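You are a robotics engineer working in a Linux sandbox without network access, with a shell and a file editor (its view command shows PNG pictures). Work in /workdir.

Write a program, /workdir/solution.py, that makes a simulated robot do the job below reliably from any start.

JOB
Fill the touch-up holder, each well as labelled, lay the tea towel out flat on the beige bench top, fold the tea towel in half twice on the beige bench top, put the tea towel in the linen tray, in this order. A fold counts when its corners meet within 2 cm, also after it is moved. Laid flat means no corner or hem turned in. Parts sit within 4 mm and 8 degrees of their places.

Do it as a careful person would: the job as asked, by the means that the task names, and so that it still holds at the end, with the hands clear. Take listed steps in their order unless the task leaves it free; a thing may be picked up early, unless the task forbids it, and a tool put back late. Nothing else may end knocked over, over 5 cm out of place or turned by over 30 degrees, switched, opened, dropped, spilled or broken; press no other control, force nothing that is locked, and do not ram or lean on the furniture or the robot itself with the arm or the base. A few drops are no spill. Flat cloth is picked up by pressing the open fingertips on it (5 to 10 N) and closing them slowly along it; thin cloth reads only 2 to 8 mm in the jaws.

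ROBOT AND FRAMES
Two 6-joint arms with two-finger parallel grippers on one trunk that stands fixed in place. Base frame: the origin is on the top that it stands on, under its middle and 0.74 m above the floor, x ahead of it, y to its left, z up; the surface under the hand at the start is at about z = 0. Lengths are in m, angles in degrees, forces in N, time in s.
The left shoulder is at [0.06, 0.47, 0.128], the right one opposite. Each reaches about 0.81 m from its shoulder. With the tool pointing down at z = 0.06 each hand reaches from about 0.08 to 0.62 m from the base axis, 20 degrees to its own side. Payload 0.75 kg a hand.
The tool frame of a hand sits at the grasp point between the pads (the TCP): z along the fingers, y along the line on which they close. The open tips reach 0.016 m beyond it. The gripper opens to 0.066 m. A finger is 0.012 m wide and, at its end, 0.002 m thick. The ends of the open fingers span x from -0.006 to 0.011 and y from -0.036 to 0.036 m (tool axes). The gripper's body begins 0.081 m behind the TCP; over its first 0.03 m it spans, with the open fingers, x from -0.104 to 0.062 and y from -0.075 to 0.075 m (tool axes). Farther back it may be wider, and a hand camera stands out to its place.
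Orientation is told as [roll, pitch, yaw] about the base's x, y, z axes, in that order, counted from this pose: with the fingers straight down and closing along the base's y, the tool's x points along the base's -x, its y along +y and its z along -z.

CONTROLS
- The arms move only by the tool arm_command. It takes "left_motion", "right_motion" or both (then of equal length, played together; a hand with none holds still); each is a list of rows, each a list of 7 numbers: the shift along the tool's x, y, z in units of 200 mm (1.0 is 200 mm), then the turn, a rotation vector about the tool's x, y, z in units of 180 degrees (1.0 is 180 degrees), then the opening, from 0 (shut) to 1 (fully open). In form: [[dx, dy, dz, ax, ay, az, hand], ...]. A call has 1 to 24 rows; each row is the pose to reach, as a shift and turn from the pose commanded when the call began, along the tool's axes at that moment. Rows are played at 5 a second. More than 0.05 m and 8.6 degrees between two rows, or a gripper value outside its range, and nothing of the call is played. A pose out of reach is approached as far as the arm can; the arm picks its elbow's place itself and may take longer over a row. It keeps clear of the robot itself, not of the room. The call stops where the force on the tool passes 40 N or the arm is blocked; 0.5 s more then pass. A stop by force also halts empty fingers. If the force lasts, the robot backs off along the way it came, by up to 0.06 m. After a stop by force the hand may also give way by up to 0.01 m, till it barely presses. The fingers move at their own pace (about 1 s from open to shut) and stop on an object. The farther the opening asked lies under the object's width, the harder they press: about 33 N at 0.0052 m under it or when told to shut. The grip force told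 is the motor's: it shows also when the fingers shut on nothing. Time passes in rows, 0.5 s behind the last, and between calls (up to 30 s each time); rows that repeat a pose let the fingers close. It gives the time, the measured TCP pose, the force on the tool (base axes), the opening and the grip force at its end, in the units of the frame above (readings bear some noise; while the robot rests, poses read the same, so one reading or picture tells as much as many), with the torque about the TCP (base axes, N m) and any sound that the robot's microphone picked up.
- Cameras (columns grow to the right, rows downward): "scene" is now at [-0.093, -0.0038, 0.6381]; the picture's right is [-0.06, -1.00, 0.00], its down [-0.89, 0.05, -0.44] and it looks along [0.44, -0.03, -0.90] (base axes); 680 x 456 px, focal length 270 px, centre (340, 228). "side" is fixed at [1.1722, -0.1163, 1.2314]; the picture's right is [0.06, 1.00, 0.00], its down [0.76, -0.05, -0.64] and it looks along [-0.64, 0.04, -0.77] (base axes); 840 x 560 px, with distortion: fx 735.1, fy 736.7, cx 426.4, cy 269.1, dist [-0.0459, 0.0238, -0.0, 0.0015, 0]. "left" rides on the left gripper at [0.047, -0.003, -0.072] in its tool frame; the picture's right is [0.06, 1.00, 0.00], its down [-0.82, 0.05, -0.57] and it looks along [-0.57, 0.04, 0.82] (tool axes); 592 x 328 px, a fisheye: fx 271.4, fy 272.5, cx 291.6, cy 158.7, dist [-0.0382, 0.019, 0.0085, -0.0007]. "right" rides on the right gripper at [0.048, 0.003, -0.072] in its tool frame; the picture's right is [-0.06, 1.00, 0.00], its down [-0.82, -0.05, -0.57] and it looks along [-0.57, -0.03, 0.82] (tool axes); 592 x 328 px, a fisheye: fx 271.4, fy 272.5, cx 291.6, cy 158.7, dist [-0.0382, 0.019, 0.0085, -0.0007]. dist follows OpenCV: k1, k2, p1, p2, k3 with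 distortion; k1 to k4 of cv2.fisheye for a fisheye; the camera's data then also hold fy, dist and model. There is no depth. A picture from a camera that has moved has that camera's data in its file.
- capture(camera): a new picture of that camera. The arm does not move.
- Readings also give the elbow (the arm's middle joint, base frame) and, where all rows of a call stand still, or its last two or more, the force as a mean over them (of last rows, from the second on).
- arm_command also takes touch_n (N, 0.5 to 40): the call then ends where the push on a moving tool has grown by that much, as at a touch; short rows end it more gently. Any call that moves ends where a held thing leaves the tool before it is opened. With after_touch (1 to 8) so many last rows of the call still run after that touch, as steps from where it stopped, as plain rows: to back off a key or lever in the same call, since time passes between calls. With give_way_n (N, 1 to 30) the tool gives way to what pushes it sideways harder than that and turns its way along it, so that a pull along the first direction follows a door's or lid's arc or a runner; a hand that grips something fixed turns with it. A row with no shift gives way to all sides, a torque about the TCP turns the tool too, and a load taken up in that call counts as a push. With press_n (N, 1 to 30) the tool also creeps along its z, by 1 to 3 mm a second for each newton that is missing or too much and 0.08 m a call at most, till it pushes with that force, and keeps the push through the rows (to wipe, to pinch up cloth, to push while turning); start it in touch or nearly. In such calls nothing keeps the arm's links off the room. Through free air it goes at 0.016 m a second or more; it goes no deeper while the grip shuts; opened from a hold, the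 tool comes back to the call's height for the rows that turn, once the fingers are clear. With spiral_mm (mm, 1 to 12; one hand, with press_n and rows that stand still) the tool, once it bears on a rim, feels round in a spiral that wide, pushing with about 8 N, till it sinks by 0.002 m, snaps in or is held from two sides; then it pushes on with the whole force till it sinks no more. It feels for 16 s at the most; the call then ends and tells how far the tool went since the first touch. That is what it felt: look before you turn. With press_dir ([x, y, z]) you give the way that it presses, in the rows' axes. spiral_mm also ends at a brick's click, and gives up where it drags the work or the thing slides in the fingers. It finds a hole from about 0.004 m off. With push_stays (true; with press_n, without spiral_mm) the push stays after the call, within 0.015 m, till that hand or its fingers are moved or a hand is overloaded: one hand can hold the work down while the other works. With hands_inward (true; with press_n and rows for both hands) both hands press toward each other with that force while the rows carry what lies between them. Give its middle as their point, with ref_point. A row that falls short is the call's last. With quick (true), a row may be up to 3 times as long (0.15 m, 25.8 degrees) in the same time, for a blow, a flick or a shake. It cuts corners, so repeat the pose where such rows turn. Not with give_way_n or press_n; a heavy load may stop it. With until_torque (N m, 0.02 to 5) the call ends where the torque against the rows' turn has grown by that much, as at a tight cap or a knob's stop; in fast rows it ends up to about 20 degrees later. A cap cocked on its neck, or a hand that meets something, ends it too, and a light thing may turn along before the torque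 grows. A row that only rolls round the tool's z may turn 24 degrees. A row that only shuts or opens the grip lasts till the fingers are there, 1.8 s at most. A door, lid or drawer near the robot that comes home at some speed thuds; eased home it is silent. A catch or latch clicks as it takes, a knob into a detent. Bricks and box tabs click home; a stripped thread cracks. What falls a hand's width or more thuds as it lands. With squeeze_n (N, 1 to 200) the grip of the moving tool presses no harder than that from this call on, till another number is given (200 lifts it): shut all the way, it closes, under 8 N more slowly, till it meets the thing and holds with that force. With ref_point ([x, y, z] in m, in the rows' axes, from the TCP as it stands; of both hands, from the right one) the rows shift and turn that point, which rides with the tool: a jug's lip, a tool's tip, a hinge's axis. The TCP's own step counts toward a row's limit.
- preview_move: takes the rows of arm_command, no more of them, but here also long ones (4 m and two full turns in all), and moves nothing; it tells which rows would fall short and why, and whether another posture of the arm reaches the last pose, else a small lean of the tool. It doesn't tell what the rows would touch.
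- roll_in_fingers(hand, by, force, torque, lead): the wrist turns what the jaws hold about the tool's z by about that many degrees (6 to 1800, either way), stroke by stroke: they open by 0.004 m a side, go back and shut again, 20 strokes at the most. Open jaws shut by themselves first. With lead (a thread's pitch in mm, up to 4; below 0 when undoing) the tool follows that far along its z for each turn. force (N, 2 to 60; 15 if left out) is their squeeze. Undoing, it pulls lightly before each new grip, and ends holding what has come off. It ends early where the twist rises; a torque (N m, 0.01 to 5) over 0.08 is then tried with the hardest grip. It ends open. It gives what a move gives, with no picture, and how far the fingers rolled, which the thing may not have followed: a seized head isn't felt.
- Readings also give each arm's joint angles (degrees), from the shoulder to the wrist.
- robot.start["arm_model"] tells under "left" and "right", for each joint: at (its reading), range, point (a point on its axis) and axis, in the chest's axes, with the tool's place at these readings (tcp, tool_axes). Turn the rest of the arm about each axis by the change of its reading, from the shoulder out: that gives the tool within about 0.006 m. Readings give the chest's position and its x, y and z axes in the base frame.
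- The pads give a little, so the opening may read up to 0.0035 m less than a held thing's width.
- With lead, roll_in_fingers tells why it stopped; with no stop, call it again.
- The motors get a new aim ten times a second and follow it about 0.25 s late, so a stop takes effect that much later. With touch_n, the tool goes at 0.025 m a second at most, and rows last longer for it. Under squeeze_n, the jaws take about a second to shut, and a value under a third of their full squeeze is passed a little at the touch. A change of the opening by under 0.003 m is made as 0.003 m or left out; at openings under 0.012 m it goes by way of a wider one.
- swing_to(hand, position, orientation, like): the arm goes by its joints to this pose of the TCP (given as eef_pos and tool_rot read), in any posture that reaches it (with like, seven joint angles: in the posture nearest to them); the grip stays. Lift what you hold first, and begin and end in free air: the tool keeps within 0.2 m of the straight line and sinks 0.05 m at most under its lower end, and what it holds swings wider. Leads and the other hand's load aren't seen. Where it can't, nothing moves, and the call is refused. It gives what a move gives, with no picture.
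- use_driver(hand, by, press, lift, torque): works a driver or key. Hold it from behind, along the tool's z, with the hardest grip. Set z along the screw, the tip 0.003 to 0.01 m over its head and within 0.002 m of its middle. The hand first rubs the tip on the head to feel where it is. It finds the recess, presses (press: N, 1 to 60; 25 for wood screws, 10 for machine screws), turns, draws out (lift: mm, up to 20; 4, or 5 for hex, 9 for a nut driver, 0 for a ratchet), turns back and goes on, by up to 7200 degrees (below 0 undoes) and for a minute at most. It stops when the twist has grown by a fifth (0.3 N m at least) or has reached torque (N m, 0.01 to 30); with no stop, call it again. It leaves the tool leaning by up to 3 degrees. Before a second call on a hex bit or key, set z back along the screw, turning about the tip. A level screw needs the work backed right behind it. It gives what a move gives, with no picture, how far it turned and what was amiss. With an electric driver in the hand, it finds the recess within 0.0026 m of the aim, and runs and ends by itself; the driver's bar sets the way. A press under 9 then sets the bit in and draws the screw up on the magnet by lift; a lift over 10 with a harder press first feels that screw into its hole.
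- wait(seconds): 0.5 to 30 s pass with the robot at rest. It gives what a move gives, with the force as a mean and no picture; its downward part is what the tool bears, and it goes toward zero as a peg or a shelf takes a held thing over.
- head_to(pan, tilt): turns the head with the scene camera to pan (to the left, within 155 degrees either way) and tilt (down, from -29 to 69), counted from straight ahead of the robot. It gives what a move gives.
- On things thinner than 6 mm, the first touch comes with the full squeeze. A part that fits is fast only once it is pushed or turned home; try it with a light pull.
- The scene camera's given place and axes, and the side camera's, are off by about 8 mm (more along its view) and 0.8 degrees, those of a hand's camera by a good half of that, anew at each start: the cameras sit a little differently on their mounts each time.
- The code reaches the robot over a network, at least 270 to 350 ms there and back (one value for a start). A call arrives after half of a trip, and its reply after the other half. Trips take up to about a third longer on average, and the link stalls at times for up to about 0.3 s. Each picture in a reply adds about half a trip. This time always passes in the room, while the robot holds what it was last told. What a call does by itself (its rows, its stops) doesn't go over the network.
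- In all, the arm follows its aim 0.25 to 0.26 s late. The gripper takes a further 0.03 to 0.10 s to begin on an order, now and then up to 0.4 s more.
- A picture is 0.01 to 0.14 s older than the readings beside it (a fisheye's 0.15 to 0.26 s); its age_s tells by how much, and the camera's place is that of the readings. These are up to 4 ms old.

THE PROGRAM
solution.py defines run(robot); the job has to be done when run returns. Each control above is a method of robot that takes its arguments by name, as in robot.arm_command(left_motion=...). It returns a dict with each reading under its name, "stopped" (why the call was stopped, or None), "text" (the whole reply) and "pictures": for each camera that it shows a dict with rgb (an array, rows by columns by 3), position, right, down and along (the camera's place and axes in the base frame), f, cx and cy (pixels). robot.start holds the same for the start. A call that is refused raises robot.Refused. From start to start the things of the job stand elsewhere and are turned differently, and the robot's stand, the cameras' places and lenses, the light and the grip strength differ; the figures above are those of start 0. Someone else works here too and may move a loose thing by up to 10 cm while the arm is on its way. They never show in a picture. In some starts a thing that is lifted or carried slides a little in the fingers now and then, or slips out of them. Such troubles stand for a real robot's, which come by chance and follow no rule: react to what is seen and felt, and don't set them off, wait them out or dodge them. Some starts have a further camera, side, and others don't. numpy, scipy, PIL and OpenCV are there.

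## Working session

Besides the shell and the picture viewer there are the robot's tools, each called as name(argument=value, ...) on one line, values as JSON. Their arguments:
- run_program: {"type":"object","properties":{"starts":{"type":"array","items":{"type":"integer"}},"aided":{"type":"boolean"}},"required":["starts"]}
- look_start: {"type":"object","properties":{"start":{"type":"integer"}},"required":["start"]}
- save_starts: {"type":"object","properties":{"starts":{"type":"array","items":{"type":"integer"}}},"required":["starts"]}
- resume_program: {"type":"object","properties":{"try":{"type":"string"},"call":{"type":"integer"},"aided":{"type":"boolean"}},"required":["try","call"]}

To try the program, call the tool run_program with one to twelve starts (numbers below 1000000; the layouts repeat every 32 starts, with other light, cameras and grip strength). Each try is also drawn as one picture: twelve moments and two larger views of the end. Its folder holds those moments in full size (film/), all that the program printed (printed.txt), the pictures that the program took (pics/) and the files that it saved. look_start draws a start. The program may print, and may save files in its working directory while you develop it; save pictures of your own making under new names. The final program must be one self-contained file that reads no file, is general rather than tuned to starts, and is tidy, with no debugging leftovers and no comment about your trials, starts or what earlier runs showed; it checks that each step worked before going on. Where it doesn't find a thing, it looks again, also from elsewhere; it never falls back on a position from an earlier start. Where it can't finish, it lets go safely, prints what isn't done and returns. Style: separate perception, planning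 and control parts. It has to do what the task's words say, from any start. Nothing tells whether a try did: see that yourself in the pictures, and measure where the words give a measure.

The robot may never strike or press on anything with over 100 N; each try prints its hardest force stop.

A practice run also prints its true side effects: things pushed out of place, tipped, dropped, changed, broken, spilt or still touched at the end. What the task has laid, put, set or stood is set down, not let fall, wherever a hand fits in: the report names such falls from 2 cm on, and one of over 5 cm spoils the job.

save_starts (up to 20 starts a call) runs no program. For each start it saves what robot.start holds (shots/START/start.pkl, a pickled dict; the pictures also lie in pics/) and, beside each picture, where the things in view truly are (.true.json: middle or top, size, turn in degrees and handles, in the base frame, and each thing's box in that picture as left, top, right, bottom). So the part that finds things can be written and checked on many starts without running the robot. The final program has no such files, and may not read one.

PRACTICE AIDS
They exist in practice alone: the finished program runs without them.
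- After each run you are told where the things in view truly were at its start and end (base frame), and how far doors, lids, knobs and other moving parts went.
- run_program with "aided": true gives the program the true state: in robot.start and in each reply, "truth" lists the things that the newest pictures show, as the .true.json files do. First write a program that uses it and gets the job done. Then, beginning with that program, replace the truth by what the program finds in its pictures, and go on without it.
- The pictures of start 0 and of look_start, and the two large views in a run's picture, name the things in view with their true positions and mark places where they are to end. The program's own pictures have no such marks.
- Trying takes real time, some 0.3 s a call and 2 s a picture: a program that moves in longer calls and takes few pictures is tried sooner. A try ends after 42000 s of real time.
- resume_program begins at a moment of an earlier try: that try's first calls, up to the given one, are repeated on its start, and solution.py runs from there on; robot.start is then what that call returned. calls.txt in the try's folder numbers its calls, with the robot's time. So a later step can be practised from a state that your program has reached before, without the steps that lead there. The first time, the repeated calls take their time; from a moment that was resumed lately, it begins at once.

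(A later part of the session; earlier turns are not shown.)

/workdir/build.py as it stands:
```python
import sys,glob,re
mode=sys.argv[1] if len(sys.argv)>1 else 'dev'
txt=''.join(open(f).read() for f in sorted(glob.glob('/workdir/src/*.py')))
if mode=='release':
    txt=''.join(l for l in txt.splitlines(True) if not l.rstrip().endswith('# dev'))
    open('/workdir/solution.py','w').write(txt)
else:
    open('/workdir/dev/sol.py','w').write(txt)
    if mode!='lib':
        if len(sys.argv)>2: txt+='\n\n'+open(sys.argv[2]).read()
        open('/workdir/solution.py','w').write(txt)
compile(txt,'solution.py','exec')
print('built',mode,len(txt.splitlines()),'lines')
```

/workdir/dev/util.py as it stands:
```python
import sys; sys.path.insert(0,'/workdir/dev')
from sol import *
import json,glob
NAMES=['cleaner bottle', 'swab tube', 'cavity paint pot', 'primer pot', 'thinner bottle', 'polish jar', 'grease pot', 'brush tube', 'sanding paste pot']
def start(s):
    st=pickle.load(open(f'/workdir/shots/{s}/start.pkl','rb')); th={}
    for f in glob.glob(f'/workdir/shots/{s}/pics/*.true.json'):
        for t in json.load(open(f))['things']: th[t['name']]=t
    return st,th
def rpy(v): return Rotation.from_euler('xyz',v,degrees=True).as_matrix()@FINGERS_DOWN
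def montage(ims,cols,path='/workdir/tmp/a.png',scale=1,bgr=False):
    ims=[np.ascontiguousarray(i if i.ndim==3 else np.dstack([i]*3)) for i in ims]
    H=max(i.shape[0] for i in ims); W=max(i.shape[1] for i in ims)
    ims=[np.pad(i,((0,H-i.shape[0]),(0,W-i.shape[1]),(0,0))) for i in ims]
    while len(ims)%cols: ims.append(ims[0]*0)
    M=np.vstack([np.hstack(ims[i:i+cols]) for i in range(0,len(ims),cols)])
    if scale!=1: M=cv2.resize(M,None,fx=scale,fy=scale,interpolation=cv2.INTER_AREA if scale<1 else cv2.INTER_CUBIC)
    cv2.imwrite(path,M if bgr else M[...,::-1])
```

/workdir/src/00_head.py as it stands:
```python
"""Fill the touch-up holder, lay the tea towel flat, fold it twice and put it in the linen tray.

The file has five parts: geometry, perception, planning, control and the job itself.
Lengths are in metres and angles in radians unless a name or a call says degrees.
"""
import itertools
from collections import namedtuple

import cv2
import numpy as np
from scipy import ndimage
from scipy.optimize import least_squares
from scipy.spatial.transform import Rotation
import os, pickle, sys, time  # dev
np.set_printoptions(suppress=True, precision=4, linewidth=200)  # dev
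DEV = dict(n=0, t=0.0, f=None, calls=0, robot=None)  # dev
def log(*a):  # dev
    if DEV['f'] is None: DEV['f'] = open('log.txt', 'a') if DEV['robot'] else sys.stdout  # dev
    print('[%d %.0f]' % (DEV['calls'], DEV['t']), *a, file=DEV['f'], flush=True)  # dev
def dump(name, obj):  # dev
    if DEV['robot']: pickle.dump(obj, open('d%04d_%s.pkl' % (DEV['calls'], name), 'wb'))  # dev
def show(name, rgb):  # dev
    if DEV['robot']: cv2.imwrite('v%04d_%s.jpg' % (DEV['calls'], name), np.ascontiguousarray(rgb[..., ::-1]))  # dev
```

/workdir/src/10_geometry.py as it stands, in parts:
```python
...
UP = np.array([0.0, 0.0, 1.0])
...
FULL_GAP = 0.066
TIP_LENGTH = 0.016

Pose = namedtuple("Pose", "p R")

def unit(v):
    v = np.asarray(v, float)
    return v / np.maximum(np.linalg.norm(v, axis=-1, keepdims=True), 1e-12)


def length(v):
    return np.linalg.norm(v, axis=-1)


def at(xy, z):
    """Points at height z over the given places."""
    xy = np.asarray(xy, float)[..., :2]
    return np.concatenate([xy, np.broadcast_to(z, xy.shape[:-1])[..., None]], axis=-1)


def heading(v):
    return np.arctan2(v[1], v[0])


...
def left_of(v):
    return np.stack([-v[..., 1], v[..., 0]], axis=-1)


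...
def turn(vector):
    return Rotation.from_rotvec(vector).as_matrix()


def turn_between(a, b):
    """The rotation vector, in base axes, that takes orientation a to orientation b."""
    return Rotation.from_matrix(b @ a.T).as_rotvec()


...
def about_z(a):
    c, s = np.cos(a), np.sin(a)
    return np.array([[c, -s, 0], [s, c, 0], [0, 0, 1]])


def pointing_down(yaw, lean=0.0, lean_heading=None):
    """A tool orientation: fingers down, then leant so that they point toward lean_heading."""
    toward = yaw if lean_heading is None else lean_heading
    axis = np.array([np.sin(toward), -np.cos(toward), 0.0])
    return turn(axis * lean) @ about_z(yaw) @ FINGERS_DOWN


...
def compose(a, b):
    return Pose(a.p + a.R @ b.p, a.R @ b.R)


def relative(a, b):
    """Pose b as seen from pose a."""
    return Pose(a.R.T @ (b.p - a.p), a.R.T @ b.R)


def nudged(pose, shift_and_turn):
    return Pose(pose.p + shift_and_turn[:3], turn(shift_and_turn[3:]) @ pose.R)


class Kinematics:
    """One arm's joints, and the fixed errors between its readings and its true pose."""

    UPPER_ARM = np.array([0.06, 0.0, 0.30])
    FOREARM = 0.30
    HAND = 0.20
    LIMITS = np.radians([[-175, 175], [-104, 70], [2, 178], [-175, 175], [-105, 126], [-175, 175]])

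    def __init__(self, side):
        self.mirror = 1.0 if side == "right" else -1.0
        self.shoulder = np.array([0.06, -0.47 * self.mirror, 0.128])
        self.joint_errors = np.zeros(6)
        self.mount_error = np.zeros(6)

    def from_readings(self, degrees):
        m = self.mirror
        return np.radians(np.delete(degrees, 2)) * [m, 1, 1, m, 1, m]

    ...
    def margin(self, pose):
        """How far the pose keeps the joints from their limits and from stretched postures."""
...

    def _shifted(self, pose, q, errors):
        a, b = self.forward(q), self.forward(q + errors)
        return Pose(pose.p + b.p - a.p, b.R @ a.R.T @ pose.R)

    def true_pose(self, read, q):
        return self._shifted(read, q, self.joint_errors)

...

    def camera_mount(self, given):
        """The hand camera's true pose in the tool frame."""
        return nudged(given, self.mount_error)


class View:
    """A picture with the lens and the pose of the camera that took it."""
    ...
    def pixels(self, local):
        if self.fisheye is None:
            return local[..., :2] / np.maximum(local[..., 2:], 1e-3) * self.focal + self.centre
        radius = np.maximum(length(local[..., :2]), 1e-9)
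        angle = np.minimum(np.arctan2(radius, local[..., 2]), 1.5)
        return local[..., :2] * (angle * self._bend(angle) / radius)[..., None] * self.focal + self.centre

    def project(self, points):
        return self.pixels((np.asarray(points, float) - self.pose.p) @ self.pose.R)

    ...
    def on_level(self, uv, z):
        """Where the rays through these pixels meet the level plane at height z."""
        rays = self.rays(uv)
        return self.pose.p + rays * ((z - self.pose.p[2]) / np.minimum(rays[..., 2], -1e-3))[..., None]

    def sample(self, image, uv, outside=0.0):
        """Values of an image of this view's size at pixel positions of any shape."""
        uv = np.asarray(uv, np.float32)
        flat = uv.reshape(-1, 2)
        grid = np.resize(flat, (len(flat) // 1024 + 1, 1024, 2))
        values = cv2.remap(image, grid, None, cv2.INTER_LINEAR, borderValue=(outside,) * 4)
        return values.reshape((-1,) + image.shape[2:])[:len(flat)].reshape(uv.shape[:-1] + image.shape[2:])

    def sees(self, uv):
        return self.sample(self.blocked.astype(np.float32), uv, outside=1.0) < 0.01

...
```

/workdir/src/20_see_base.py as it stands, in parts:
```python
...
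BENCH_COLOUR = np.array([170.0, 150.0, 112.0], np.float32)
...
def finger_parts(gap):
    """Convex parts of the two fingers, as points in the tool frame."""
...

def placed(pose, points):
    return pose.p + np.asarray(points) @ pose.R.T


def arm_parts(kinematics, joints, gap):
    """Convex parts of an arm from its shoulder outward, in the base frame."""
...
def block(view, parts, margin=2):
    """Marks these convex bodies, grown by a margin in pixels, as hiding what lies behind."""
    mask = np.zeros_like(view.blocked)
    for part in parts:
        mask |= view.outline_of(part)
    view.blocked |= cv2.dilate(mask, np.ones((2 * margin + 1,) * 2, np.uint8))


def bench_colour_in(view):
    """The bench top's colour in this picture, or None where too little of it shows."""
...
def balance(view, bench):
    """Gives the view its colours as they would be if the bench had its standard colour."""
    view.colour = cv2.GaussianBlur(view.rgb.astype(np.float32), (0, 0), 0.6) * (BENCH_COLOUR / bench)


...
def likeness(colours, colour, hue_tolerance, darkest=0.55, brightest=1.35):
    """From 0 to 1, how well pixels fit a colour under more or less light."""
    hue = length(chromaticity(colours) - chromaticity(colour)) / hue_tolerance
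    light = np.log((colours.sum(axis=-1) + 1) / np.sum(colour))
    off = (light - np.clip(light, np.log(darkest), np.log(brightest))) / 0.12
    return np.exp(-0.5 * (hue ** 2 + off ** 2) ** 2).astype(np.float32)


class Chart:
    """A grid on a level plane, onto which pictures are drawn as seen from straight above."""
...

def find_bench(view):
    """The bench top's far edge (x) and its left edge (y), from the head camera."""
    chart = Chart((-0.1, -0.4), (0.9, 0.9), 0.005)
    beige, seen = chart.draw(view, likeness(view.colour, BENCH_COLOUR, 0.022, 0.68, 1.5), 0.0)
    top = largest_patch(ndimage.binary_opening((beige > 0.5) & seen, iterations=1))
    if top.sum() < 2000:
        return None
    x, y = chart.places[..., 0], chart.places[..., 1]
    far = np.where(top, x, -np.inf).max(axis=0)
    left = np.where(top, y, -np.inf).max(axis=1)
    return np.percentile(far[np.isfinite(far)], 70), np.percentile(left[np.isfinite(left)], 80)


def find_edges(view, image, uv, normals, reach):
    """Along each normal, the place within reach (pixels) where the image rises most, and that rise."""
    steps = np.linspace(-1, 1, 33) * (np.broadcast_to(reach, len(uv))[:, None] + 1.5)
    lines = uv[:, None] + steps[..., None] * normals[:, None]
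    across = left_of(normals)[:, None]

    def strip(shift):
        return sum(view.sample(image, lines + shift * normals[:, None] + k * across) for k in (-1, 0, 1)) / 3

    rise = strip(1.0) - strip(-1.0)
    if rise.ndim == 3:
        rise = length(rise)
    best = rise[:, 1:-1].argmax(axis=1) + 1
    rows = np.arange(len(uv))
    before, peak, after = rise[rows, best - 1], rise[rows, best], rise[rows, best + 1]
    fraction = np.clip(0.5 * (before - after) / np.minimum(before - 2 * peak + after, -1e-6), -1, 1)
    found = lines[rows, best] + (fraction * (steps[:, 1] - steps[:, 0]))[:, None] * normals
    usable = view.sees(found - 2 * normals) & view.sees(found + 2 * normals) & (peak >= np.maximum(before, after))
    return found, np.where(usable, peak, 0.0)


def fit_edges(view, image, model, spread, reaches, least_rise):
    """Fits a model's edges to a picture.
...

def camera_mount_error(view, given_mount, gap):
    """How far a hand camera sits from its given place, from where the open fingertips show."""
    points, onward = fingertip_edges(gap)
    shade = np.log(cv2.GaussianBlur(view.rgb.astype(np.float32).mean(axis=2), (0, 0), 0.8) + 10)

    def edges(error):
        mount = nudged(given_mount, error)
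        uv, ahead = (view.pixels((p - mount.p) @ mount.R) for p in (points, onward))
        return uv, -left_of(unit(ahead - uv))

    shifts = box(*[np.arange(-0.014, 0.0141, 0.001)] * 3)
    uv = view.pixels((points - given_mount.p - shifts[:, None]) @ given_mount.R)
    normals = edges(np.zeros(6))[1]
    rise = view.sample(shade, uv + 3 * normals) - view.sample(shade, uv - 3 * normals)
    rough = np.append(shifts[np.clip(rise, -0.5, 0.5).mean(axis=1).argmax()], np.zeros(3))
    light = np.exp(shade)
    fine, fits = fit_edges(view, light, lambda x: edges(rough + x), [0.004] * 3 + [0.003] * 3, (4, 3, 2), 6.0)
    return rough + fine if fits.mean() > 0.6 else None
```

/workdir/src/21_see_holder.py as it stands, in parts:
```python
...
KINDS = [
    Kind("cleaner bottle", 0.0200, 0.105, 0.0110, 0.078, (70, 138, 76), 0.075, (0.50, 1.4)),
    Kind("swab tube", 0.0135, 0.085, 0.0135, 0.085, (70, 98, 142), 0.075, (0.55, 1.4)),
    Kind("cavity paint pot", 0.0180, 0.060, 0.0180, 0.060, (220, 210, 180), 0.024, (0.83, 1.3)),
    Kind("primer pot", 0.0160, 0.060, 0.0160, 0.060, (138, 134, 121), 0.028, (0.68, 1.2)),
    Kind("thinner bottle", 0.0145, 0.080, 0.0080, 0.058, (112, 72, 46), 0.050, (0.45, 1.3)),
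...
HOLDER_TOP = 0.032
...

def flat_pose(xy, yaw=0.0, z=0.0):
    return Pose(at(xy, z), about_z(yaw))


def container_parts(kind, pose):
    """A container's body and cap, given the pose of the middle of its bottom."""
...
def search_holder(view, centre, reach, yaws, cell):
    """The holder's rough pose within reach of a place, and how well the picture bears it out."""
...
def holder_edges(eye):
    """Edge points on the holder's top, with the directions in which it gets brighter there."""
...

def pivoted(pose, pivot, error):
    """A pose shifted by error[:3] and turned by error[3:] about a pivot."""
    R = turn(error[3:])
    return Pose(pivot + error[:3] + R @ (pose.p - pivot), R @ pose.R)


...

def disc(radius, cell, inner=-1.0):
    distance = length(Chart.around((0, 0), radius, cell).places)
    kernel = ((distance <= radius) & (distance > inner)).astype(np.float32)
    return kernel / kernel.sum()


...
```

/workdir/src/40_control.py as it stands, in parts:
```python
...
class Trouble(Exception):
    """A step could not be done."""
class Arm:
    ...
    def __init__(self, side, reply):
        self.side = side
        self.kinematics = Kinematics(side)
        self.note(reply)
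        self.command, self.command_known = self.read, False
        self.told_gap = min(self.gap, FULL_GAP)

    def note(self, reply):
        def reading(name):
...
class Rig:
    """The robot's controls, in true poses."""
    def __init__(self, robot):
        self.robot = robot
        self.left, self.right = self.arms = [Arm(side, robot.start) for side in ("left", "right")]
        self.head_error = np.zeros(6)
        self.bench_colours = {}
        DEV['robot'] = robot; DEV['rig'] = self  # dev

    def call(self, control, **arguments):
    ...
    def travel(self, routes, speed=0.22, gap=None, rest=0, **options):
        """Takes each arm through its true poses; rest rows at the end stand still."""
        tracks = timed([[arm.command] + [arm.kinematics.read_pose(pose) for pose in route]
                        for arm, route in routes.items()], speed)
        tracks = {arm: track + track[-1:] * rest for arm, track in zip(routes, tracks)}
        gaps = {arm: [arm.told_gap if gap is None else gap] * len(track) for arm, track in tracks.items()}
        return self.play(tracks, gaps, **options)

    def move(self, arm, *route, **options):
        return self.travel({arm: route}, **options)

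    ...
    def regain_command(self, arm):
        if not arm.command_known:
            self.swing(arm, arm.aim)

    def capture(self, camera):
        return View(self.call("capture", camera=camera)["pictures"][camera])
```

View /workdir/tmp/a.png

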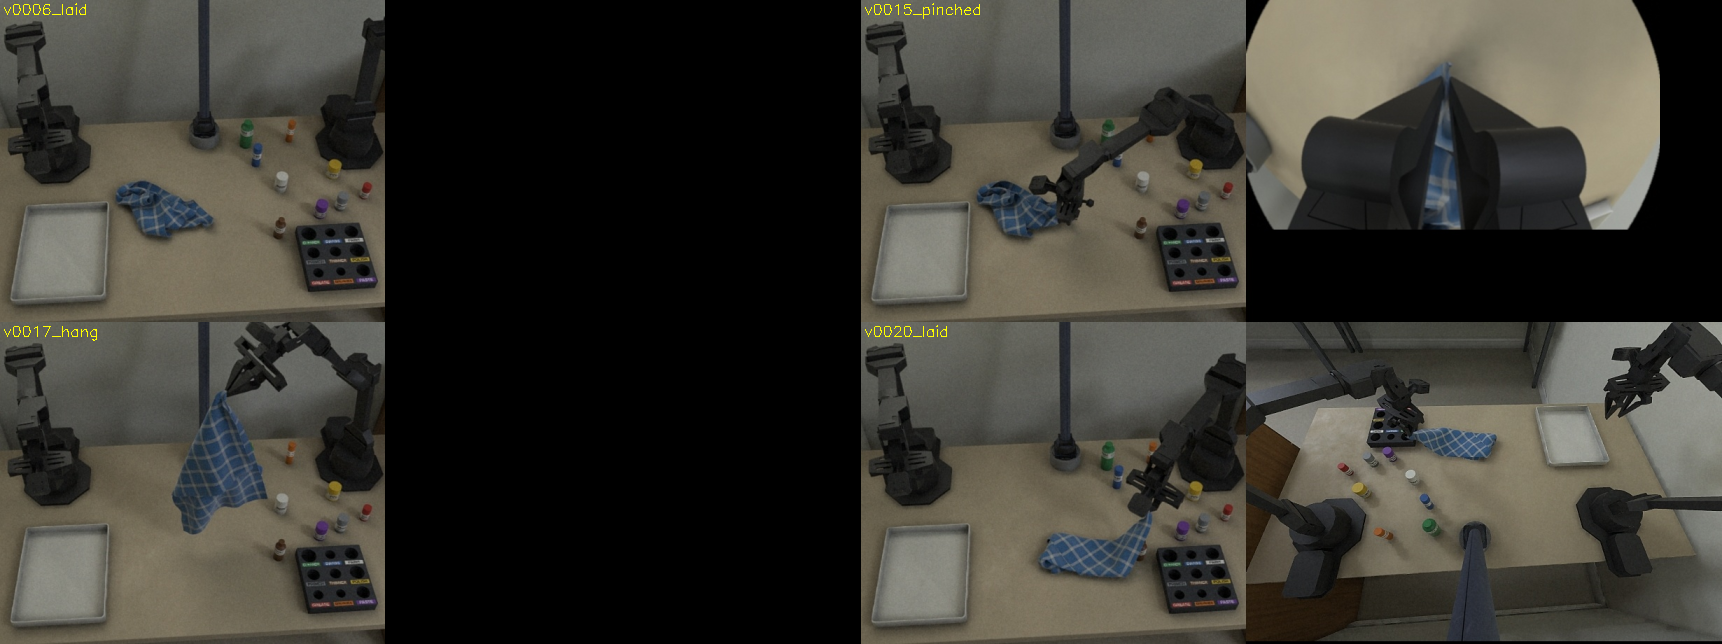

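```bash
cd /workdir && python3 - <<'E'
p='src/10_geometry.py'; s=open(p).read()
s=s.replace('''        self.joint_errors = np.zeros(6)
        self.mount_error = np.zeros(6)
''','''        self.joint_errors = np.zeros(6)
''')
s=s.replace('''    def _shifted(self, pose, q, errors):''','''    def shifted(self, pose, q, errors):''').replace('self._shifted','self.shifted')
s=s.replace('''
    def camera_mount(self, given):
        """The hand camera's true pose in the tool frame."""
        return nudged(given, self.mount_error)
''','''
    def azimuth(self, point):
        return heading(np.asarray(point)[:2] - self.shoulder[:2])
''')
s=s.replace('''class Kinematics:''','''def pivoted(pose, pivot, shift_and_turn):
    """A pose turned about a pivot, and shifted."""
    R = turn(shift_and_turn[3:])
    return Pose(pivot + shift_and_turn[:3] + R @ (pose.p - pivot), R @ pose.R)


def flat_pose(xy, yaw=0.0, z=0.0):
    return Pose(at(xy, z), about_z(yaw))


def placed(pose, points):
    return pose.p + np.asarray(points) @ pose.R.T


class Kinematics:''')
s=s.replace('''TIP_LENGTH = 0.016
''','''TIP_LENGTH = 0.016
FINGERTIP = np.array([0.004, 0.0, TIP_LENGTH])
''')
open(p,'w').write(s)

p='src/20_see_base.py'; s=open(p).read()
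s=s.replace('''def placed(pose, points):
    return pose.p + np.asarray(points) @ pose.R.T


''','')
a=s.index('def find_bench'); b=s.index('def find_edges')
s=s[:a]+'''def find_bench(view):
    """The bench top's far edge (x) and its left edge (y), from the head camera."""
    def edge(low, high, axis):
        chart = Chart(low, high, 0.004)
        steps = []
        for slant in np.radians(np.arange(-3, 3.1, 0.5)):
            middle = chart.places.mean(axis=(0, 1))
            uv = view.project(at(middle + (chart.places - middle) @ about_z(slant)[:2, :2], 0.0))
            colours, seen = np.moveaxis(view.sample(view.colour, uv), axis, 0), np.moveaxis(view.sees(uv), axis, 0)
            beige = likeness(colours[:-4], BENCH_COLOUR, 0.03, 0.55, 1.6) * seen[:-4] * seen[4:]
            step = np.minimum(length(colours[4:] - colours[:-4]), 18.0)
            steps.append((step * beige).mean(axis=1))
        steps = ndimage.uniform_filter1d(np.max(steps, axis=0), 3)
        peaks = (steps == ndimage.maximum_filter1d(steps, 9)) & (steps > 0.75 * steps.max())
        return low[axis] + chart.cell * (peaks.argmax() + 2)

    far = edge((0.40, -0.55), (0.80, 0.55), 0)
    return np.array([far, edge((far - 0.35, 0.48), (far - 0.02, 0.85), 1)])


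'''+s[b:]
s=s.replace('''def camera_mount_error(view, given_mount, gap):
    """How far a hand camera sits from its given place, from where the open fingertips show."""''','''def find_camera_mount(view, given_mount, gap):
    """A hand camera's true pose in the tool frame, from where the open fingertips show; None if they do not."""''')
s=s.replace("return rough + fine if fits.mean() > 0.6 else None","return nudged(given_mount, rough + fine) if fits.mean() > 0.6 else None")
open(p,'w').write(s)

p='src/21_see_holder.py'; s=open(p).read()
s=s.replace('''def flat_pose(xy, yaw=0.0, z=0.0):
    return Pose(at(xy, z), about_z(yaw))


''','')
a=s.index('def pivoted'); b=s.index('def disc(')
s=s[:a]+'''def camera_against_holder(view, holder, spread, reaches):
    """The camera's pose in the holder's frame from the holder's edges, or None if too few of them fit.

    spread says how far the view's pose may be off: three shifts and three turns about the holder.
    """
    camera = relative(holder, view.pose)
    points, brighter = holder_edges(camera.p)
    along = np.cross(UP, brighter)
    shown = view.sees(view.project(placed(holder, points)))
    pivot = points[shown].mean(axis=0) if shown.any() else HOLDER_TOP * UP

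    def edges(error):
        pose = pivoted(camera, pivot, error)
        uv, ahead, out = (view.pixels((p - pose.p) @ pose.R)
                          for p in (points, points + 0.001 * along, points + 0.001 * brighter))
        normals = left_of(unit(ahead - uv))
        return uv, normals * np.sign((normals * (out - uv)).sum(1))[:, None]

    error, fits = fit_edges(view, np.sqrt(view.colour.max(axis=2)), edges, spread, reaches, 0.35)
    hold = np.linalg.eigvalsh(brighter[fits, :2].T @ brighter[fits, :2])[0]
    log('  holder fit', (error[:3] * 1000).round(1), np.degrees(error[3:]).round(2), 'fits', fits.sum(), 'of', shown.sum(), 'hold %.1f' % hold)  # dev
    DEV['edges'] = (edges(error)[0], fits)  # dev
    return pivoted(camera, pivot, error) if hold > 5 and fits.sum() > 0.45 * shown.sum() else None


def holder_seen_from(view, camera):
    """The holder's pose on the bench, given the view's camera in the holder's frame."""
    R = view.pose.R @ camera.R.T
    top = view.pose.p + R @ (HOLDER_TOP * UP - camera.p)
    return flat_pose(view.on_level(view.project(top), HOLDER_TOP), heading(R[:, 0]))


Sighting = namedtuple("Sighting", "kinematics read joints mount camera")
JOINT_SPREAD = np.radians([1.0, 1.0, 1.0, 2.5, 1.5, 1.5])
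MOUNT_SPREAD = np.array([0.0006] * 3 + [0.007] * 3)


def solve_calibration(sightings, holder):
    """The holder's pose, and each arm's joint errors and camera mount, that best explain the sightings."""
    mounts = {sighting.kinematics: sighting.mount for sighting in sightings}
    top = HOLDER_TOP * UP

    def unpack(x):
        pose = flat_pose(holder.p[:2] + 0.1 * x[:2], heading(holder.R[:, 0]) + 0.3 * x[2])
        return pose, {kinematics: (own[:6] * JOINT_SPREAD, pivoted(mount, FINGERTIP, own[6:] * MOUNT_SPREAD))
                      for (kinematics, mount), own in zip(mounts.items(), x[3:].reshape(-1, 12))}

    def misses(x):
        pose, arms = unpack(x)
        parts = [x]
        for kinematics, read, joints, _, seen in sightings:
            errors, mount = arms[kinematics]
            camera = relative(pose, compose(kinematics.shifted(read, joints, errors), mount))
            coarse = (length(seen.p) / 0.25) ** 2
            miss = np.append(((top - camera.p) @ camera.R - (top - seen.p) @ seen.R) / [0.0005, 0.0005, 0.001],
                             turn_between(camera.R, seen.R) / 0.004) / coarse
            parts.append(miss / (1 + (miss / 3) ** 2) ** 0.25)
        return np.concatenate(parts)

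    x = least_squares(misses, np.zeros(3 + 12 * len(mounts))).x
    log('  calibration', len(sightings), 'rms', np.sqrt((misses(x)[len(x):].reshape(-1, 6) ** 2).mean(1)).round(1))  # dev
    return unpack(x)


'''+s[b:]
open(p,'w').write(s)

p='src/40_control.py'; s=open(p).read()
s=s.replace('''        self.told_gap = min(self.gap, FULL_GAP)
''','''        self.told_gap = min(self.gap, FULL_GAP)
        self.mount = None
''')
s=s.replace("        self.head_error = np.zeros(6)\n","        self.head_camera = None\n")
a=s.index('    def capture(self')
s=s[:a]+'''    def capture(self, camera):
        return View(self.call("capture", camera=camera)["pictures"][camera])

    def _balanced(self, view, camera):
        bench = bench_colour_in(view)
        if bench is not None:
            self.bench_colours[camera] = bench
        balance(view, self.bench_colours.get(camera, BENCH_COLOUR))
        DEV['view'] = view  # dev
        return view

    def look(self, arm):
        """A picture from an arm's hand camera, with the robot's own parts marked as in the way."""
        view = self.capture(arm.side)
        view.pose = compose(arm.pose, arm.mount or relative(arm.read, view.given))
        block(view, [placed(arm.pose, part) for part in finger_parts(arm.gap)], margin=4)
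        block(view, self.other(arm).parts())
        return self._balanced(view, arm.side)

    def overview(self):
        """A picture from the head camera, with the arms marked as in the way."""
        view = self.capture("scene")
        view.pose = self.head_camera or view.given
        block(view, self.left.parts() + self.right.parts())
        return self._balanced(view, "scene")

    def other(self, arm):
        return self.right if arm is self.left else self.left
'''
open(p,'w').write(s)
E
cat > src/30_plan.py <<'E'


# ======================================================================================
# Planning: where to look from, and how to take and set the containers
# ======================================================================================

SAFE_HEIGHT = 0.16
CAMERA_PLACE = np.array([0.0475, 0.0, -0.072])
CLEAR_SIGHT = unit([-0.35, 0.0, 0.94])


def parking_pose(kinematics):
    return Pose(np.array([0.31, kinematics.shoulder[1] * 1.03, 0.25]), pointing_down(0.0))


def looking_at(point, R, distance):
    """The tool pose from which the hand camera sees a point ahead of the fingertips."""
    return Pose(point - R @ (CAMERA_PLACE + distance * CLEAR_SIGHT), R)


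def calibration_poses(kinematics, point, count):
    """Tool poses in varied postures from which a point is seen, as near as the arm can get."""
    toward = kinematics.azimuth(point)
    poses = []
    for yaw, lean, aside in np.radians([(0, 0, 0), (60, 0, 0), (25, 25, 70), (0, -22, 0), (-25, 25, -70), (-60, 0, 0),
                                        (0, 30, 0), (0, 42, 0), (-55, 45, 0), (-15, 50, -25), (0, 58, 0),
                                        (15, 50, 20), (55, 45, 0), (0, 50, 0)]):
        R = pointing_down(toward + yaw, lean, toward + aside)
        options = (looking_at(point, R, distance) for distance in np.arange(0.24, 0.5, 0.01))
        poses += list(itertools.islice((pose for pose in options
                                        if pose.p[2] > SAFE_HEIGHT and kinematics.margin(pose) > 0.05), 1))
    return poses[:count]
E
cat > src/50_setup.py <<'E'


# ======================================================================================
# The job: getting the cameras and the arms to agree
# ======================================================================================

HEAD_TILT_DEGREES = 62.0


def park(rig, *arms):
    """Raises the hands and takes them to the sides, out of the head camera's way."""
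    def route(arm):
        aim = arm.aim
        return [Pose(at(aim.p, max(aim.p[2], SAFE_HEIGHT + 0.02)), aim.R), parking_pose(arm.kinematics)]

    rig.travel({arm: route(arm) for arm in arms})
    for arm in arms:
        rig.regain_command(arm)


def holder_in_overview(view):
    holder, score = search_holder(view, (0.3, 0.15), 0.35, np.radians(np.arange(0, 360, 6)), 0.006)
    log('holder search', holder.p, np.degrees(heading(holder.R[:, 0])), score)  # dev
    camera = camera_against_holder(view, holder, [0.008] * 3 + [0.01, 0.01, 0.05], (3, 2, 1.5, 1))
    if camera is None:
        raise Trouble("the holder was not found")
    return holder_seen_from(view, camera)


def measure_mount(rig, arm):
    view = rig.look(arm)
    arm.mount = find_camera_mount(view, relative(arm.read, view.given), arm.gap)
    return arm.mount is not None


def calibrate(rig, holder):
    """Learns the errors of both arms from pictures of the holder; returns the holder's pose."""
    sightings = []
    for arm in rig.arms:
        poses = calibration_poses(arm.kinematics, at(holder.p, HOLDER_TOP), 7)
        for y in (0.2, 0.3, 0.1):
            rig.move(arm, Pose(np.array([0.28, -y * arm.kinematics.mirror, SAFE_HEIGHT]), pointing_down(0.0)),
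                     gap=FULL_GAP)
            if measure_mount(rig, arm):
                break
        else:
            raise Trouble(f"the {arm.side} camera does not show the fingertips")
        mount = arm.mount
        for pose in poses:
            rig.move(arm, pose, rest=1)
            view = rig.look(arm)
            yaws = heading(holder.R[:, 0]) + np.radians(np.arange(-9, 10, 3))
            rough, score = search_holder(view, holder.p, 0.08, yaws, 0.003)
            log('sighting', arm.side, arm.pose.p, (rough.p - holder.p) * 1000, score)  # dev
            camera = camera_against_holder(view, rough, [0.01] * 3 + [0.05] * 3, (7, 5, 3, 2, 1.5))
            show_edges('cal', view)  # dev
            if camera is not None:
                sightings.append(Sighting(arm.kinematics, arm.read, arm.joints, mount, camera))
                holder, solved = solve_calibration(sightings, holder)
                for each in rig.arms:
                    if each.kinematics in solved:
                        each.kinematics.joint_errors, each.mount = solved[each.kinematics]
        log(arm.side, 'joint errors', np.degrees(arm.kinematics.joint_errors), 'mount', arm.mount.p, 'holder', holder.p, np.degrees(heading(holder.R[:, 0])))  # dev
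        park(rig, arm)
    return holder


def line_up_head(rig, view, holder):
    """Corrects the head camera's pose so that it sees the holder where the hands found it."""
    seen = holder_in_overview(view)
    camera = camera_against_holder(view, seen, [0.004, 0.004, 0.012] + [0.012] * 3, (2, 1.5, 1))
    if camera is not None:
        view.pose = rig.head_camera = compose(holder, camera)


def set_up(rig):
    for arm in rig.arms:
        rig.regain_command(arm)
    park(rig, *rig.arms)
    rig.call("head_to", pan=0.0, tilt=HEAD_TILT_DEGREES)
    holder = calibrate(rig, holder_in_overview(rig.overview()))
    view = rig.overview()
    line_up_head(rig, view, holder)
    return holder, view
E
cat >> src/00_head.py <<'E'
def show_edges(name, view):  # dev
    im = np.where(view.blocked[..., None] > 0, view.rgb // 2 + np.uint8([40, 0, 0]), view.rgb).astype(np.uint8)  # dev
    im = cv2.resize(im, None, fx=2, fy=2, interpolation=cv2.INTER_CUBIC)  # dev
    for (u, v), ok in zip(*DEV['edges']): cv2.circle(im, (int((u * 2 + .5) * 8), int((v * 2 + .5) * 8)), 8, (0, 255, 0) if ok else (255, 0, 0), -1, shift=3)  # dev
    show(name, im); return im  # dev
E
cat > exp/e4.py <<'E'
def run(robot):
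    rig=Rig(robot); L,R=rig.arms
    holder,view=set_up(rig)
    th=DEV['truth']; log('true holder',th['touch-up holder']['centre'], 'bench',find_bench(view),np.array(th['beige bench top']['top'][:2])+[0.34,0.695])
    out=dict(truth=dict(th),holder=holder,scene=view,views=[],cal={a.side:(a.kinematics.joint_errors,a.mount) for a in rig.arms})
    for kind in KINDS:
        c=np.array(th[kind.name]['centre']); az=L.kinematics.azimuth(c)
        for lean,dist in ((0,0.17),(35,0.2)):
            Rr=pointing_down(az,np.radians(lean))
            if length(c[:2])<0.17 and lean==0: Rr=pointing_down(az+0.9)
            P=looking_at(at(c,kind.height*0.6),Rr,dist)
            while P.p[2]<0.135: dist+=0.01; P=looking_at(at(c,kind.height*0.6),Rr,dist)
            if L.kinematics.margin(P)<0.03 or length(P.p[:2]-L.kinematics.shoulder[:2])<0.2: continue
            rig.move(L,Pose(at(P.p,0.17),P.R),P,rest=1); v=rig.look(L); del v.colour; out['views'].append((kind.name,'left',v))
            rig.regain_command(L); rig.move(L,Pose(at(P.p,0.17),P.R))
    park(rig,L)
    for kind in sorted(KINDS,key=lambda k:th[k.name]['centre'][1])[:2]:
        c=np.array(th[kind.name]['centre']); az=R.kinematics.azimuth(c)
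        for lean in range(0,70,5):
            P=looking_at(at(c,0.06),pointing_down(az,np.radians(lean)),0.26)
            if R.kinematics.margin(P)>0.05 and P.p[2]>0.135 and length(P.p[:2])>0.2:
                rig.move(R,P,rest=1); v=rig.look(R); del v.colour; out['views'].append((kind.name,'right',v)); break
    out['scene']=vars(view); out['views']=[(a,b,{k:(tuple(x) if isinstance(x,Pose) else x) for k,x in vars(v).items()}) for a,b,v in out['views']]
    out['scene']={k:(tuple(x) if isinstance(x,Pose) else x) for k,x in vars(view).items() if k!='colour'}; out['holder']=tuple(holder); out['cal']={k:(a,tuple(b)) for k,(a,b) in out['cal'].items()}
    dump('out',out)
E
python3 build.py dev exp/e4.py && cd dev && cat > t12.py <<'E'
from util import *
np.set_printoptions(precision=2)
for side in ('left','right'):
    k=Kinematics(side)
    for h in ([0.475,0.32,0.032],[0.425,0.22,0.032]):
        print(side,h,[ (p.p.round(2).tolist(),round(np.degrees(np.arccos(-p.R[2,2])))) for p in calibration_poses(k,np.array(h),7)])
o=[]
for s in range(32):
    st,th=start(s)
    v=View(st['pictures']['scene'])
    for side in ('left','right'):
        k=Kinematics(side); block(v,arm_parts(k,k.from_readings(st[side+'_joint angles']),0.066))
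    balance(v,bench_colour_in(v))
    o.append(((find_bench(v)-th['beige bench top']['top'][:2]-[0.34,0.695])*1000).round().astype(int).tolist())
print(o)
E
python3 t12.py
```

```text
built dev 1031 lines
left [0.475, 0.32, 0.032] [([0.44, 0.33, 0.18], 0), ([0.45, 0.3, 0.18], 0), ([0.39, 0.27, 0.17], 25), ([0.45, 0.41, 0.17], 25), ([0.47, 0.36, 0.18], 0), ([0.35, 0.36, 0.17], 30), ([0.28, 0.39, 0.16], 42)]
left [0.425, 0.22, 0.032] [([0.4, 0.24, 0.18], 0), ([0.39, 0.2, 0.18], 0), ([0.33, 0.19, 0.17], 25), ([0.42, 0.32, 0.17], 25), ([0.43, 0.26, 0.18], 0), ([0.32, 0.29, 0.17], 30), ([0.25, 0.34, 0.16], 42)]
right [0.475, 0.32, 0.032] [([0.38, 0.13, 0.16], 42), ([0.34, 0.18, 0.17], 45), ([0.25, 0.13, 0.16], 50), ([0.42, 0.01, 0.16], 50), ([0.43, 0.13, 0.17], 45), ([0.33, 0.05, 0.16], 50)]
right [0.425, 0.22, 0.032] [([0.36, 0.1, 0.17], 30), ([0.33, 0.04, 0.16], 42), ([0.3, 0.08, 0.16], 45), ([0.2, 0.03, 0.16], 50), ([0.37, -0.09, 0.16], 50), ([0.39, 0.04, 0.16], 45)]
[[-192, 9], [12, 7], [8, 7], [6, 15], [26, -27], [0, -1], [14, -75], [-192, -1], [26, -31], [28, 35], [-192, -13], [-180, -49], [0, -13], [-8, 7], [-8, 5], [12, 11], [0, -5], [4, -1], [2, -7], [10, 17], [16, -71], [-8, -9], [-192, -25], [16, 7], [-4, -21], [8, 9], [12, 11], [20, 7], [-6, -33], [12, 3], [0, 3], [32, 27]]
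```

run_program(starts=[0,7,20], aided=true)

```text
start 0: the program crashed; ended at 15 s after 11 calls; force stops 0; side effects: none; picture: runs/009_start0/film.png
truly, at the start (base frame, m): cleaner bottle middle [0.035, 0.133, 0.053], turned -175.0 degrees; swab tube middle [0.122, 0.154, 0.043], turned -133.0 degrees; cavity paint pot middle [0.221, 0.215, 0.03], turned 92.0 degrees; primer pot middle [0.304, 0.379, 0.03], turned -76.0 degrees; thinner bottle middle [0.389, 0.181, 0.04], turned 47.0 degrees; polish jar middle [0.181, 0.385, 0.028], turned 116.0 degrees; grease pot middle [0.268, 0.461, 0.028], turned -78.0 degrees; brush tube middle [0.024, 0.278, 0.043], turned 170.0 degrees; sanding paste pot middle [0.326, 0.313, 0.028], turned -26.0 degrees; tea towel middle [0.434, -0.061, 0.021], its own corners [[0.446, -0.108, 0.002], [0.314, -0.132, 0.01], [0.495, 0.01, 0.03], [0.559, -0.116, 0.001]], 22% lying open; beige bench top top [0.26, -0.02, 0.0], turned 90.0 degrees; tray top [0.41, -0.415, 0.004], turned 90.0 degrees; touch-up holder middle [0.475, 0.32, 0.016], turned 90.0 degrees; linen tray middle [0.41, -0.415, 0.015], turned 90.0 degrees
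truly, at the end (base frame, m): cleaner bottle middle [0.035, 0.133, 0.053], turned -175.0 degrees; swab tube middle [0.122, 0.154, 0.043], turned -133.0 degrees; cavity paint pot middle [0.221, 0.215, 0.03], turned 92.0 degrees; primer pot middle [0.304, 0.379, 0.03], turned -76.0 degrees; thinner bottle middle [0.389, 0.181, 0.04], turned 47.0 degrees; polish jar middle [0.181, 0.385, 0.028], turned 116.0 degrees; grease pot middle [0.268, 0.461, 0.028], turned -78.0 degrees; brush tube middle [0.024, 0.278, 0.043], turned 170.0 degrees; sanding paste pot middle [0.326, 0.313, 0.028], turned -26.0 degrees; tea towel middle [0.434, -0.061, 0.021], its own corners [[0.446, -0.108, 0.002], [0.314, -0.132, 0.01], [0.495, 0.01, 0.03], [0.559, -0.116, 0.001]], 22% lying open; beige bench top top [0.26, -0.02, 0.0], turned 90.0 degrees; tray top [0.41, -0.415, 0.004], turned 90.0 degrees; linen tray middle [0.41, -0.415, 0.015], turned 90.0 degrees; touch-up holder middle [0.475, 0.32, 0.016], turned 90.0 degrees
Traceback (most recent call last):
  File "solution.py", line 1009, in run
    holder,view=set_up(rig)
                ~~~~~~^^^^^
  File "solution.py", line 1001, in set_up
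    holder = calibrate(rig, holder_in_overview(rig.overview()))
  File "solution.py", line 967, in calibrate
    raise Trouble(f"the {arm.side} camera does not show the fingertips")
<run_path>.Trouble: the left camera does not show the fingertips

start 7: the program crashed; ended at 15 s after 11 calls; force stops 0; side effects: none; picture: runs/009_start7/film.png
truly, at the start (base frame, m): cleaner bottle middle [0.293, 0.388, 0.053], turned -68.0 degrees; swab tube middle [0.102, 0.235, 0.043], turned 93.0 degrees; cavity paint pot middle [0.083, 0.155, 0.03], turned -70.0 degrees; primer pot middle [0.203, 0.013, 0.03], turned -70.0 degrees; thinner bottle middle [0.215, 0.396, 0.04], turned -59.0 degrees; polish jar middle [0.25, 0.205, 0.028], turned 74.0 degrees; grease pot middle [0.235, 0.128, 0.028], turned 59.0 degrees; brush tube middle [0.244, 0.271, 0.043], turned 21.0 degrees; sanding paste pot middle [0.325, 0.039, 0.028], turned -9.0 degrees; tea towel middle [0.472, -0.051, 0.021], its own corners [[0.459, -0.111, 0.001], [0.346, -0.127, 0.012], [0.517, 0.038, 0.001], [0.585, -0.092, 0.008]], 26% lying open; beige bench top top [0.26, -0.07, 0.0], turned 90.0 degrees; tray top [0.41, -0.465, 0.004], turned 90.0 degrees; touch-up holder middle [0.475, 0.27, 0.016], turned 90.0 degrees; linen tray middle [0.41, -0.465, 0.015], turned 90.0 degrees
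truly, at the end (base frame, m): cleaner bottle middle [0.293, 0.388, 0.053], turned -68.0 degrees; swab tube middle [0.102, 0.235, 0.043], turned 93.0 degrees; cavity paint pot middle [0.083, 0.155, 0.03], turned -70.0 degrees; primer pot middle [0.203, 0.013, 0.03], turned -70.0 degrees; thinner bottle middle [0.215, 0.396, 0.04], turned -59.0 degrees; polish jar middle [0.25, 0.205, 0.028], turned 74.0 degrees; grease pot middle [0.235, 0.128, 0.028], turned 59.0 degrees; brush tube middle [0.244, 0.271, 0.043], turned 21.0 degrees; sanding paste pot middle [0.325, 0.039, 0.028], turned -9.0 degrees; tea towel middle [0.472, -0.051, 0.021], its own corners [[0.459, -0.111, 0.001], [0.346, -0.127, 0.012], [0.517, 0.038, 0.001], [0.585, -0.092, 0.008]], 26% lying open; beige bench top top [0.26, -0.07, 0.0], turned 90.0 degrees; tray top [0.41, -0.465, 0.004], turned 90.0 degrees; linen tray middle [0.41, -0.465, 0.015], turned 90.0 degrees; touch-up holder middle [0.475, 0.27, 0.016], turned 90.0 degrees
Traceback (most recent call last):
  File "solution.py", line 1009, in run
    holder,view=set_up(rig)
                ~~~~~~^^^^^
  File "solution.py", line 1001, in set_up
    holder = calibrate(rig, holder_in_overview(rig.overview()))
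  File "solution.py", line 967, in calibrate
    raise Trouble(f"the {arm.side} camera does not show the fingertips")
<run_path>.Trouble: the left camera does not show the fingertips

start 20: the program crashed; ended at 15 s after 11 calls; force stops 0; side effects: none; picture: runs/009_start20/film.png
truly, at the start (base frame, m): cleaner bottle middle [0.229, 0.176, 0.053], turned 149.0 degrees; swab tube middle [0.251, 0.392, 0.043], turned 112.0 degrees; cavity paint pot middle [0.315, 0.199, 0.03], turned 28.0 degrees; primer pot middle [0.125, 0.118, 0.03], turned -12.0 degrees; thinner bottle middle [0.325, 0.02, 0.04], turned 84.0 degrees; polish jar middle [0.235, 0.292, 0.028], turned -87.0 degrees; grease pot middle [0.252, 0.096, 0.028], turned -82.0 degrees; brush tube middle [0.162, 0.262, 0.043], turned -3.0 degrees; sanding paste pot middle [0.224, -0.067, 0.028], turned -47.0 degrees; tea towel middle [0.412, -0.126, 0.024], its own corners [[0.411, -0.147, 0.001], [0.327, -0.228, 0.012], [0.433, -0.075, 0.001], [0.529, -0.139, 0.001]], 22% lying open; beige bench top top [0.26, -0.12, 0.0], turned 90.0 degrees; tray top [0.41, -0.515, 0.004], turned 90.0 degrees; touch-up holder middle [0.475, 0.22, 0.016], turned 90.0 degrees; linen tray middle [0.41, -0.515, 0.015], turned 90.0 degrees
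truly, at the end (base frame, m): cleaner bottle middle [0.229, 0.176, 0.053], turned 149.0 degrees; swab tube middle [0.251, 0.392, 0.043], turned 112.0 degrees; cavity paint pot middle [0.315, 0.199, 0.03], turned 28.0 degrees; primer pot middle [0.125, 0.118, 0.03], turned -12.0 degrees; thinner bottle middle [0.325, 0.02, 0.04], turned 84.0 degrees; polish jar middle [0.235, 0.292, 0.028], turned -87.0 degrees; grease pot middle [0.252, 0.096, 0.028], turned -82.0 degrees; brush tube middle [0.162, 0.262, 0.043], turned -3.0 degrees; sanding paste pot middle [0.224, -0.067, 0.028], turned -47.0 degrees; tea towel middle [0.412, -0.126, 0.024], its own corners [[0.411, -0.147, 0.001], [0.327, -0.228, 0.012], [0.433, -0.075, 0.001], [0.529, -0.139, 0.001]], 22% lying open; beige bench top top [0.26, -0.12, 0.0], turned 90.0 degrees; tray top [0.41, -0.515, 0.004], turned 90.0 degrees; linen tray middle [0.41, -0.515, 0.015], turned 90.0 degrees; touch-up holder middle [0.475, 0.22, 0.016], turned 90.0 degrees
Traceback (most recent call last):
  File "solution.py", line 1009, in run
    holder,view=set_up(rig)
                ~~~~~~^^^^^
  File "solution.py", line 1001, in set_up
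    holder = calibrate(rig, holder_in_overview(rig.overview()))
  File "solution.py", line 967, in calibrate
    raise Trouble(f"the {arm.side} camera does not show the fingertips")
<run_path>.Trouble: the left camera does not show the fingertips
```

```bash
cd /workdir && ls -d runs/009* && cat runs/009_start0/log.txt | cut -c1-200 && grep -h -e "joint errors" -e "true holder" -e SHORT -e stopped runs/009_start{7,20}/log.txt
```

```text
runs/009_start0
runs/009_start20
runs/009_start7
[5 6] holder search [0.498 0.348 0.   ] 0.0 0.5113374
[5 6]   holder fit [  8.4   5.3 -10.3] [-1.03  0.35 -0.18] fits 379 of 444 hold 162.7
```

```bash
cd /workdir && sed -i '/^def measure_mount/,/^    return/ s/rig.look(arm)/rig.capture(arm.side)/' src/50_setup.py && python3 build.py dev exp/e4.py
```

```text
built dev 1031 lines
```

run_program(starts=[0], aided=true)

```text
start 0: the program ran to its end; ended at 107 s after 68 calls; force stops 0; side effects: none; picture: runs/010_start0/film.png
truly, at the start (base frame, m): cleaner bottle middle [0.035, 0.133, 0.053], turned -175.0 degrees; swab tube middle [0.122, 0.154, 0.043], turned -133.0 degrees; cavity paint pot middle [0.221, 0.215, 0.03], turned 92.0 degrees; primer pot middle [0.304, 0.379, 0.03], turned -76.0 degrees; thinner bottle middle [0.389, 0.181, 0.04], turned 47.0 degrees; polish jar middle [0.181, 0.385, 0.028], turned 116.0 degrees; grease pot middle [0.268, 0.461, 0.028], turned -78.0 degrees; brush tube middle [0.024, 0.278, 0.043], turned 170.0 degrees; sanding paste pot middle [0.326, 0.313, 0.028], turned -26.0 degrees; tea towel middle [0.434, -0.061, 0.021], its own corners [[0.446, -0.108, 0.002], [0.314, -0.132, 0.01], [0.495, 0.01, 0.03], [0.559, -0.116, 0.001]], 22% lying open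; beige bench top top [0.26, -0.02, 0.0], turned 90.0 degrees; tray top [0.41, -0.415, 0.004], turned 90.0 degrees; touch-up holder middle [0.475, 0.32, 0.016], turned 90.0 degrees; linen tray middle [0.41, -0.415, 0.015], turned 90.0 degrees
truly, at the end (base frame, m): cleaner bottle middle [0.035, 0.133, 0.053], turned -175.0 degrees; swab tube middle [0.122, 0.154, 0.043], turned -133.0 degrees; cavity paint pot middle [0.221, 0.215, 0.03], turned 92.0 degrees; primer pot middle [0.304, 0.379, 0.03], turned -76.0 degrees; thinner bottle middle [0.389, 0.181, 0.04], turned 47.0 degrees; polish jar middle [0.181, 0.385, 0.028], turned 116.0 degrees; grease pot middle [0.268, 0.461, 0.028], turned -78.0 degrees; brush tube middle [0.024, 0.278, 0.043], turned 170.0 degrees; sanding paste pot middle [0.326, 0.313, 0.028], turned -26.0 degrees; tea towel middle [0.434, -0.061, 0.021], its own corners [[0.446, -0.108, 0.002], [0.314, -0.132, 0.01], [0.495, 0.01, 0.03], [0.559, -0.116, 0.001]], 22% lying open; beige bench top top [0.26, -0.02, 0.0], turned 90.0 degrees; tray top [0.41, -0.415, 0.004], turned 90.0 degrees; linen tray middle [0.41, -0.415, 0.015], turned 90.0 degrees; touch-up holder middle [0.475, 0.32, 0.016], turned 90.0 degrees; steel parts dish middle [0.12, 0.81, 0.191], turned 90.0 degrees
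```

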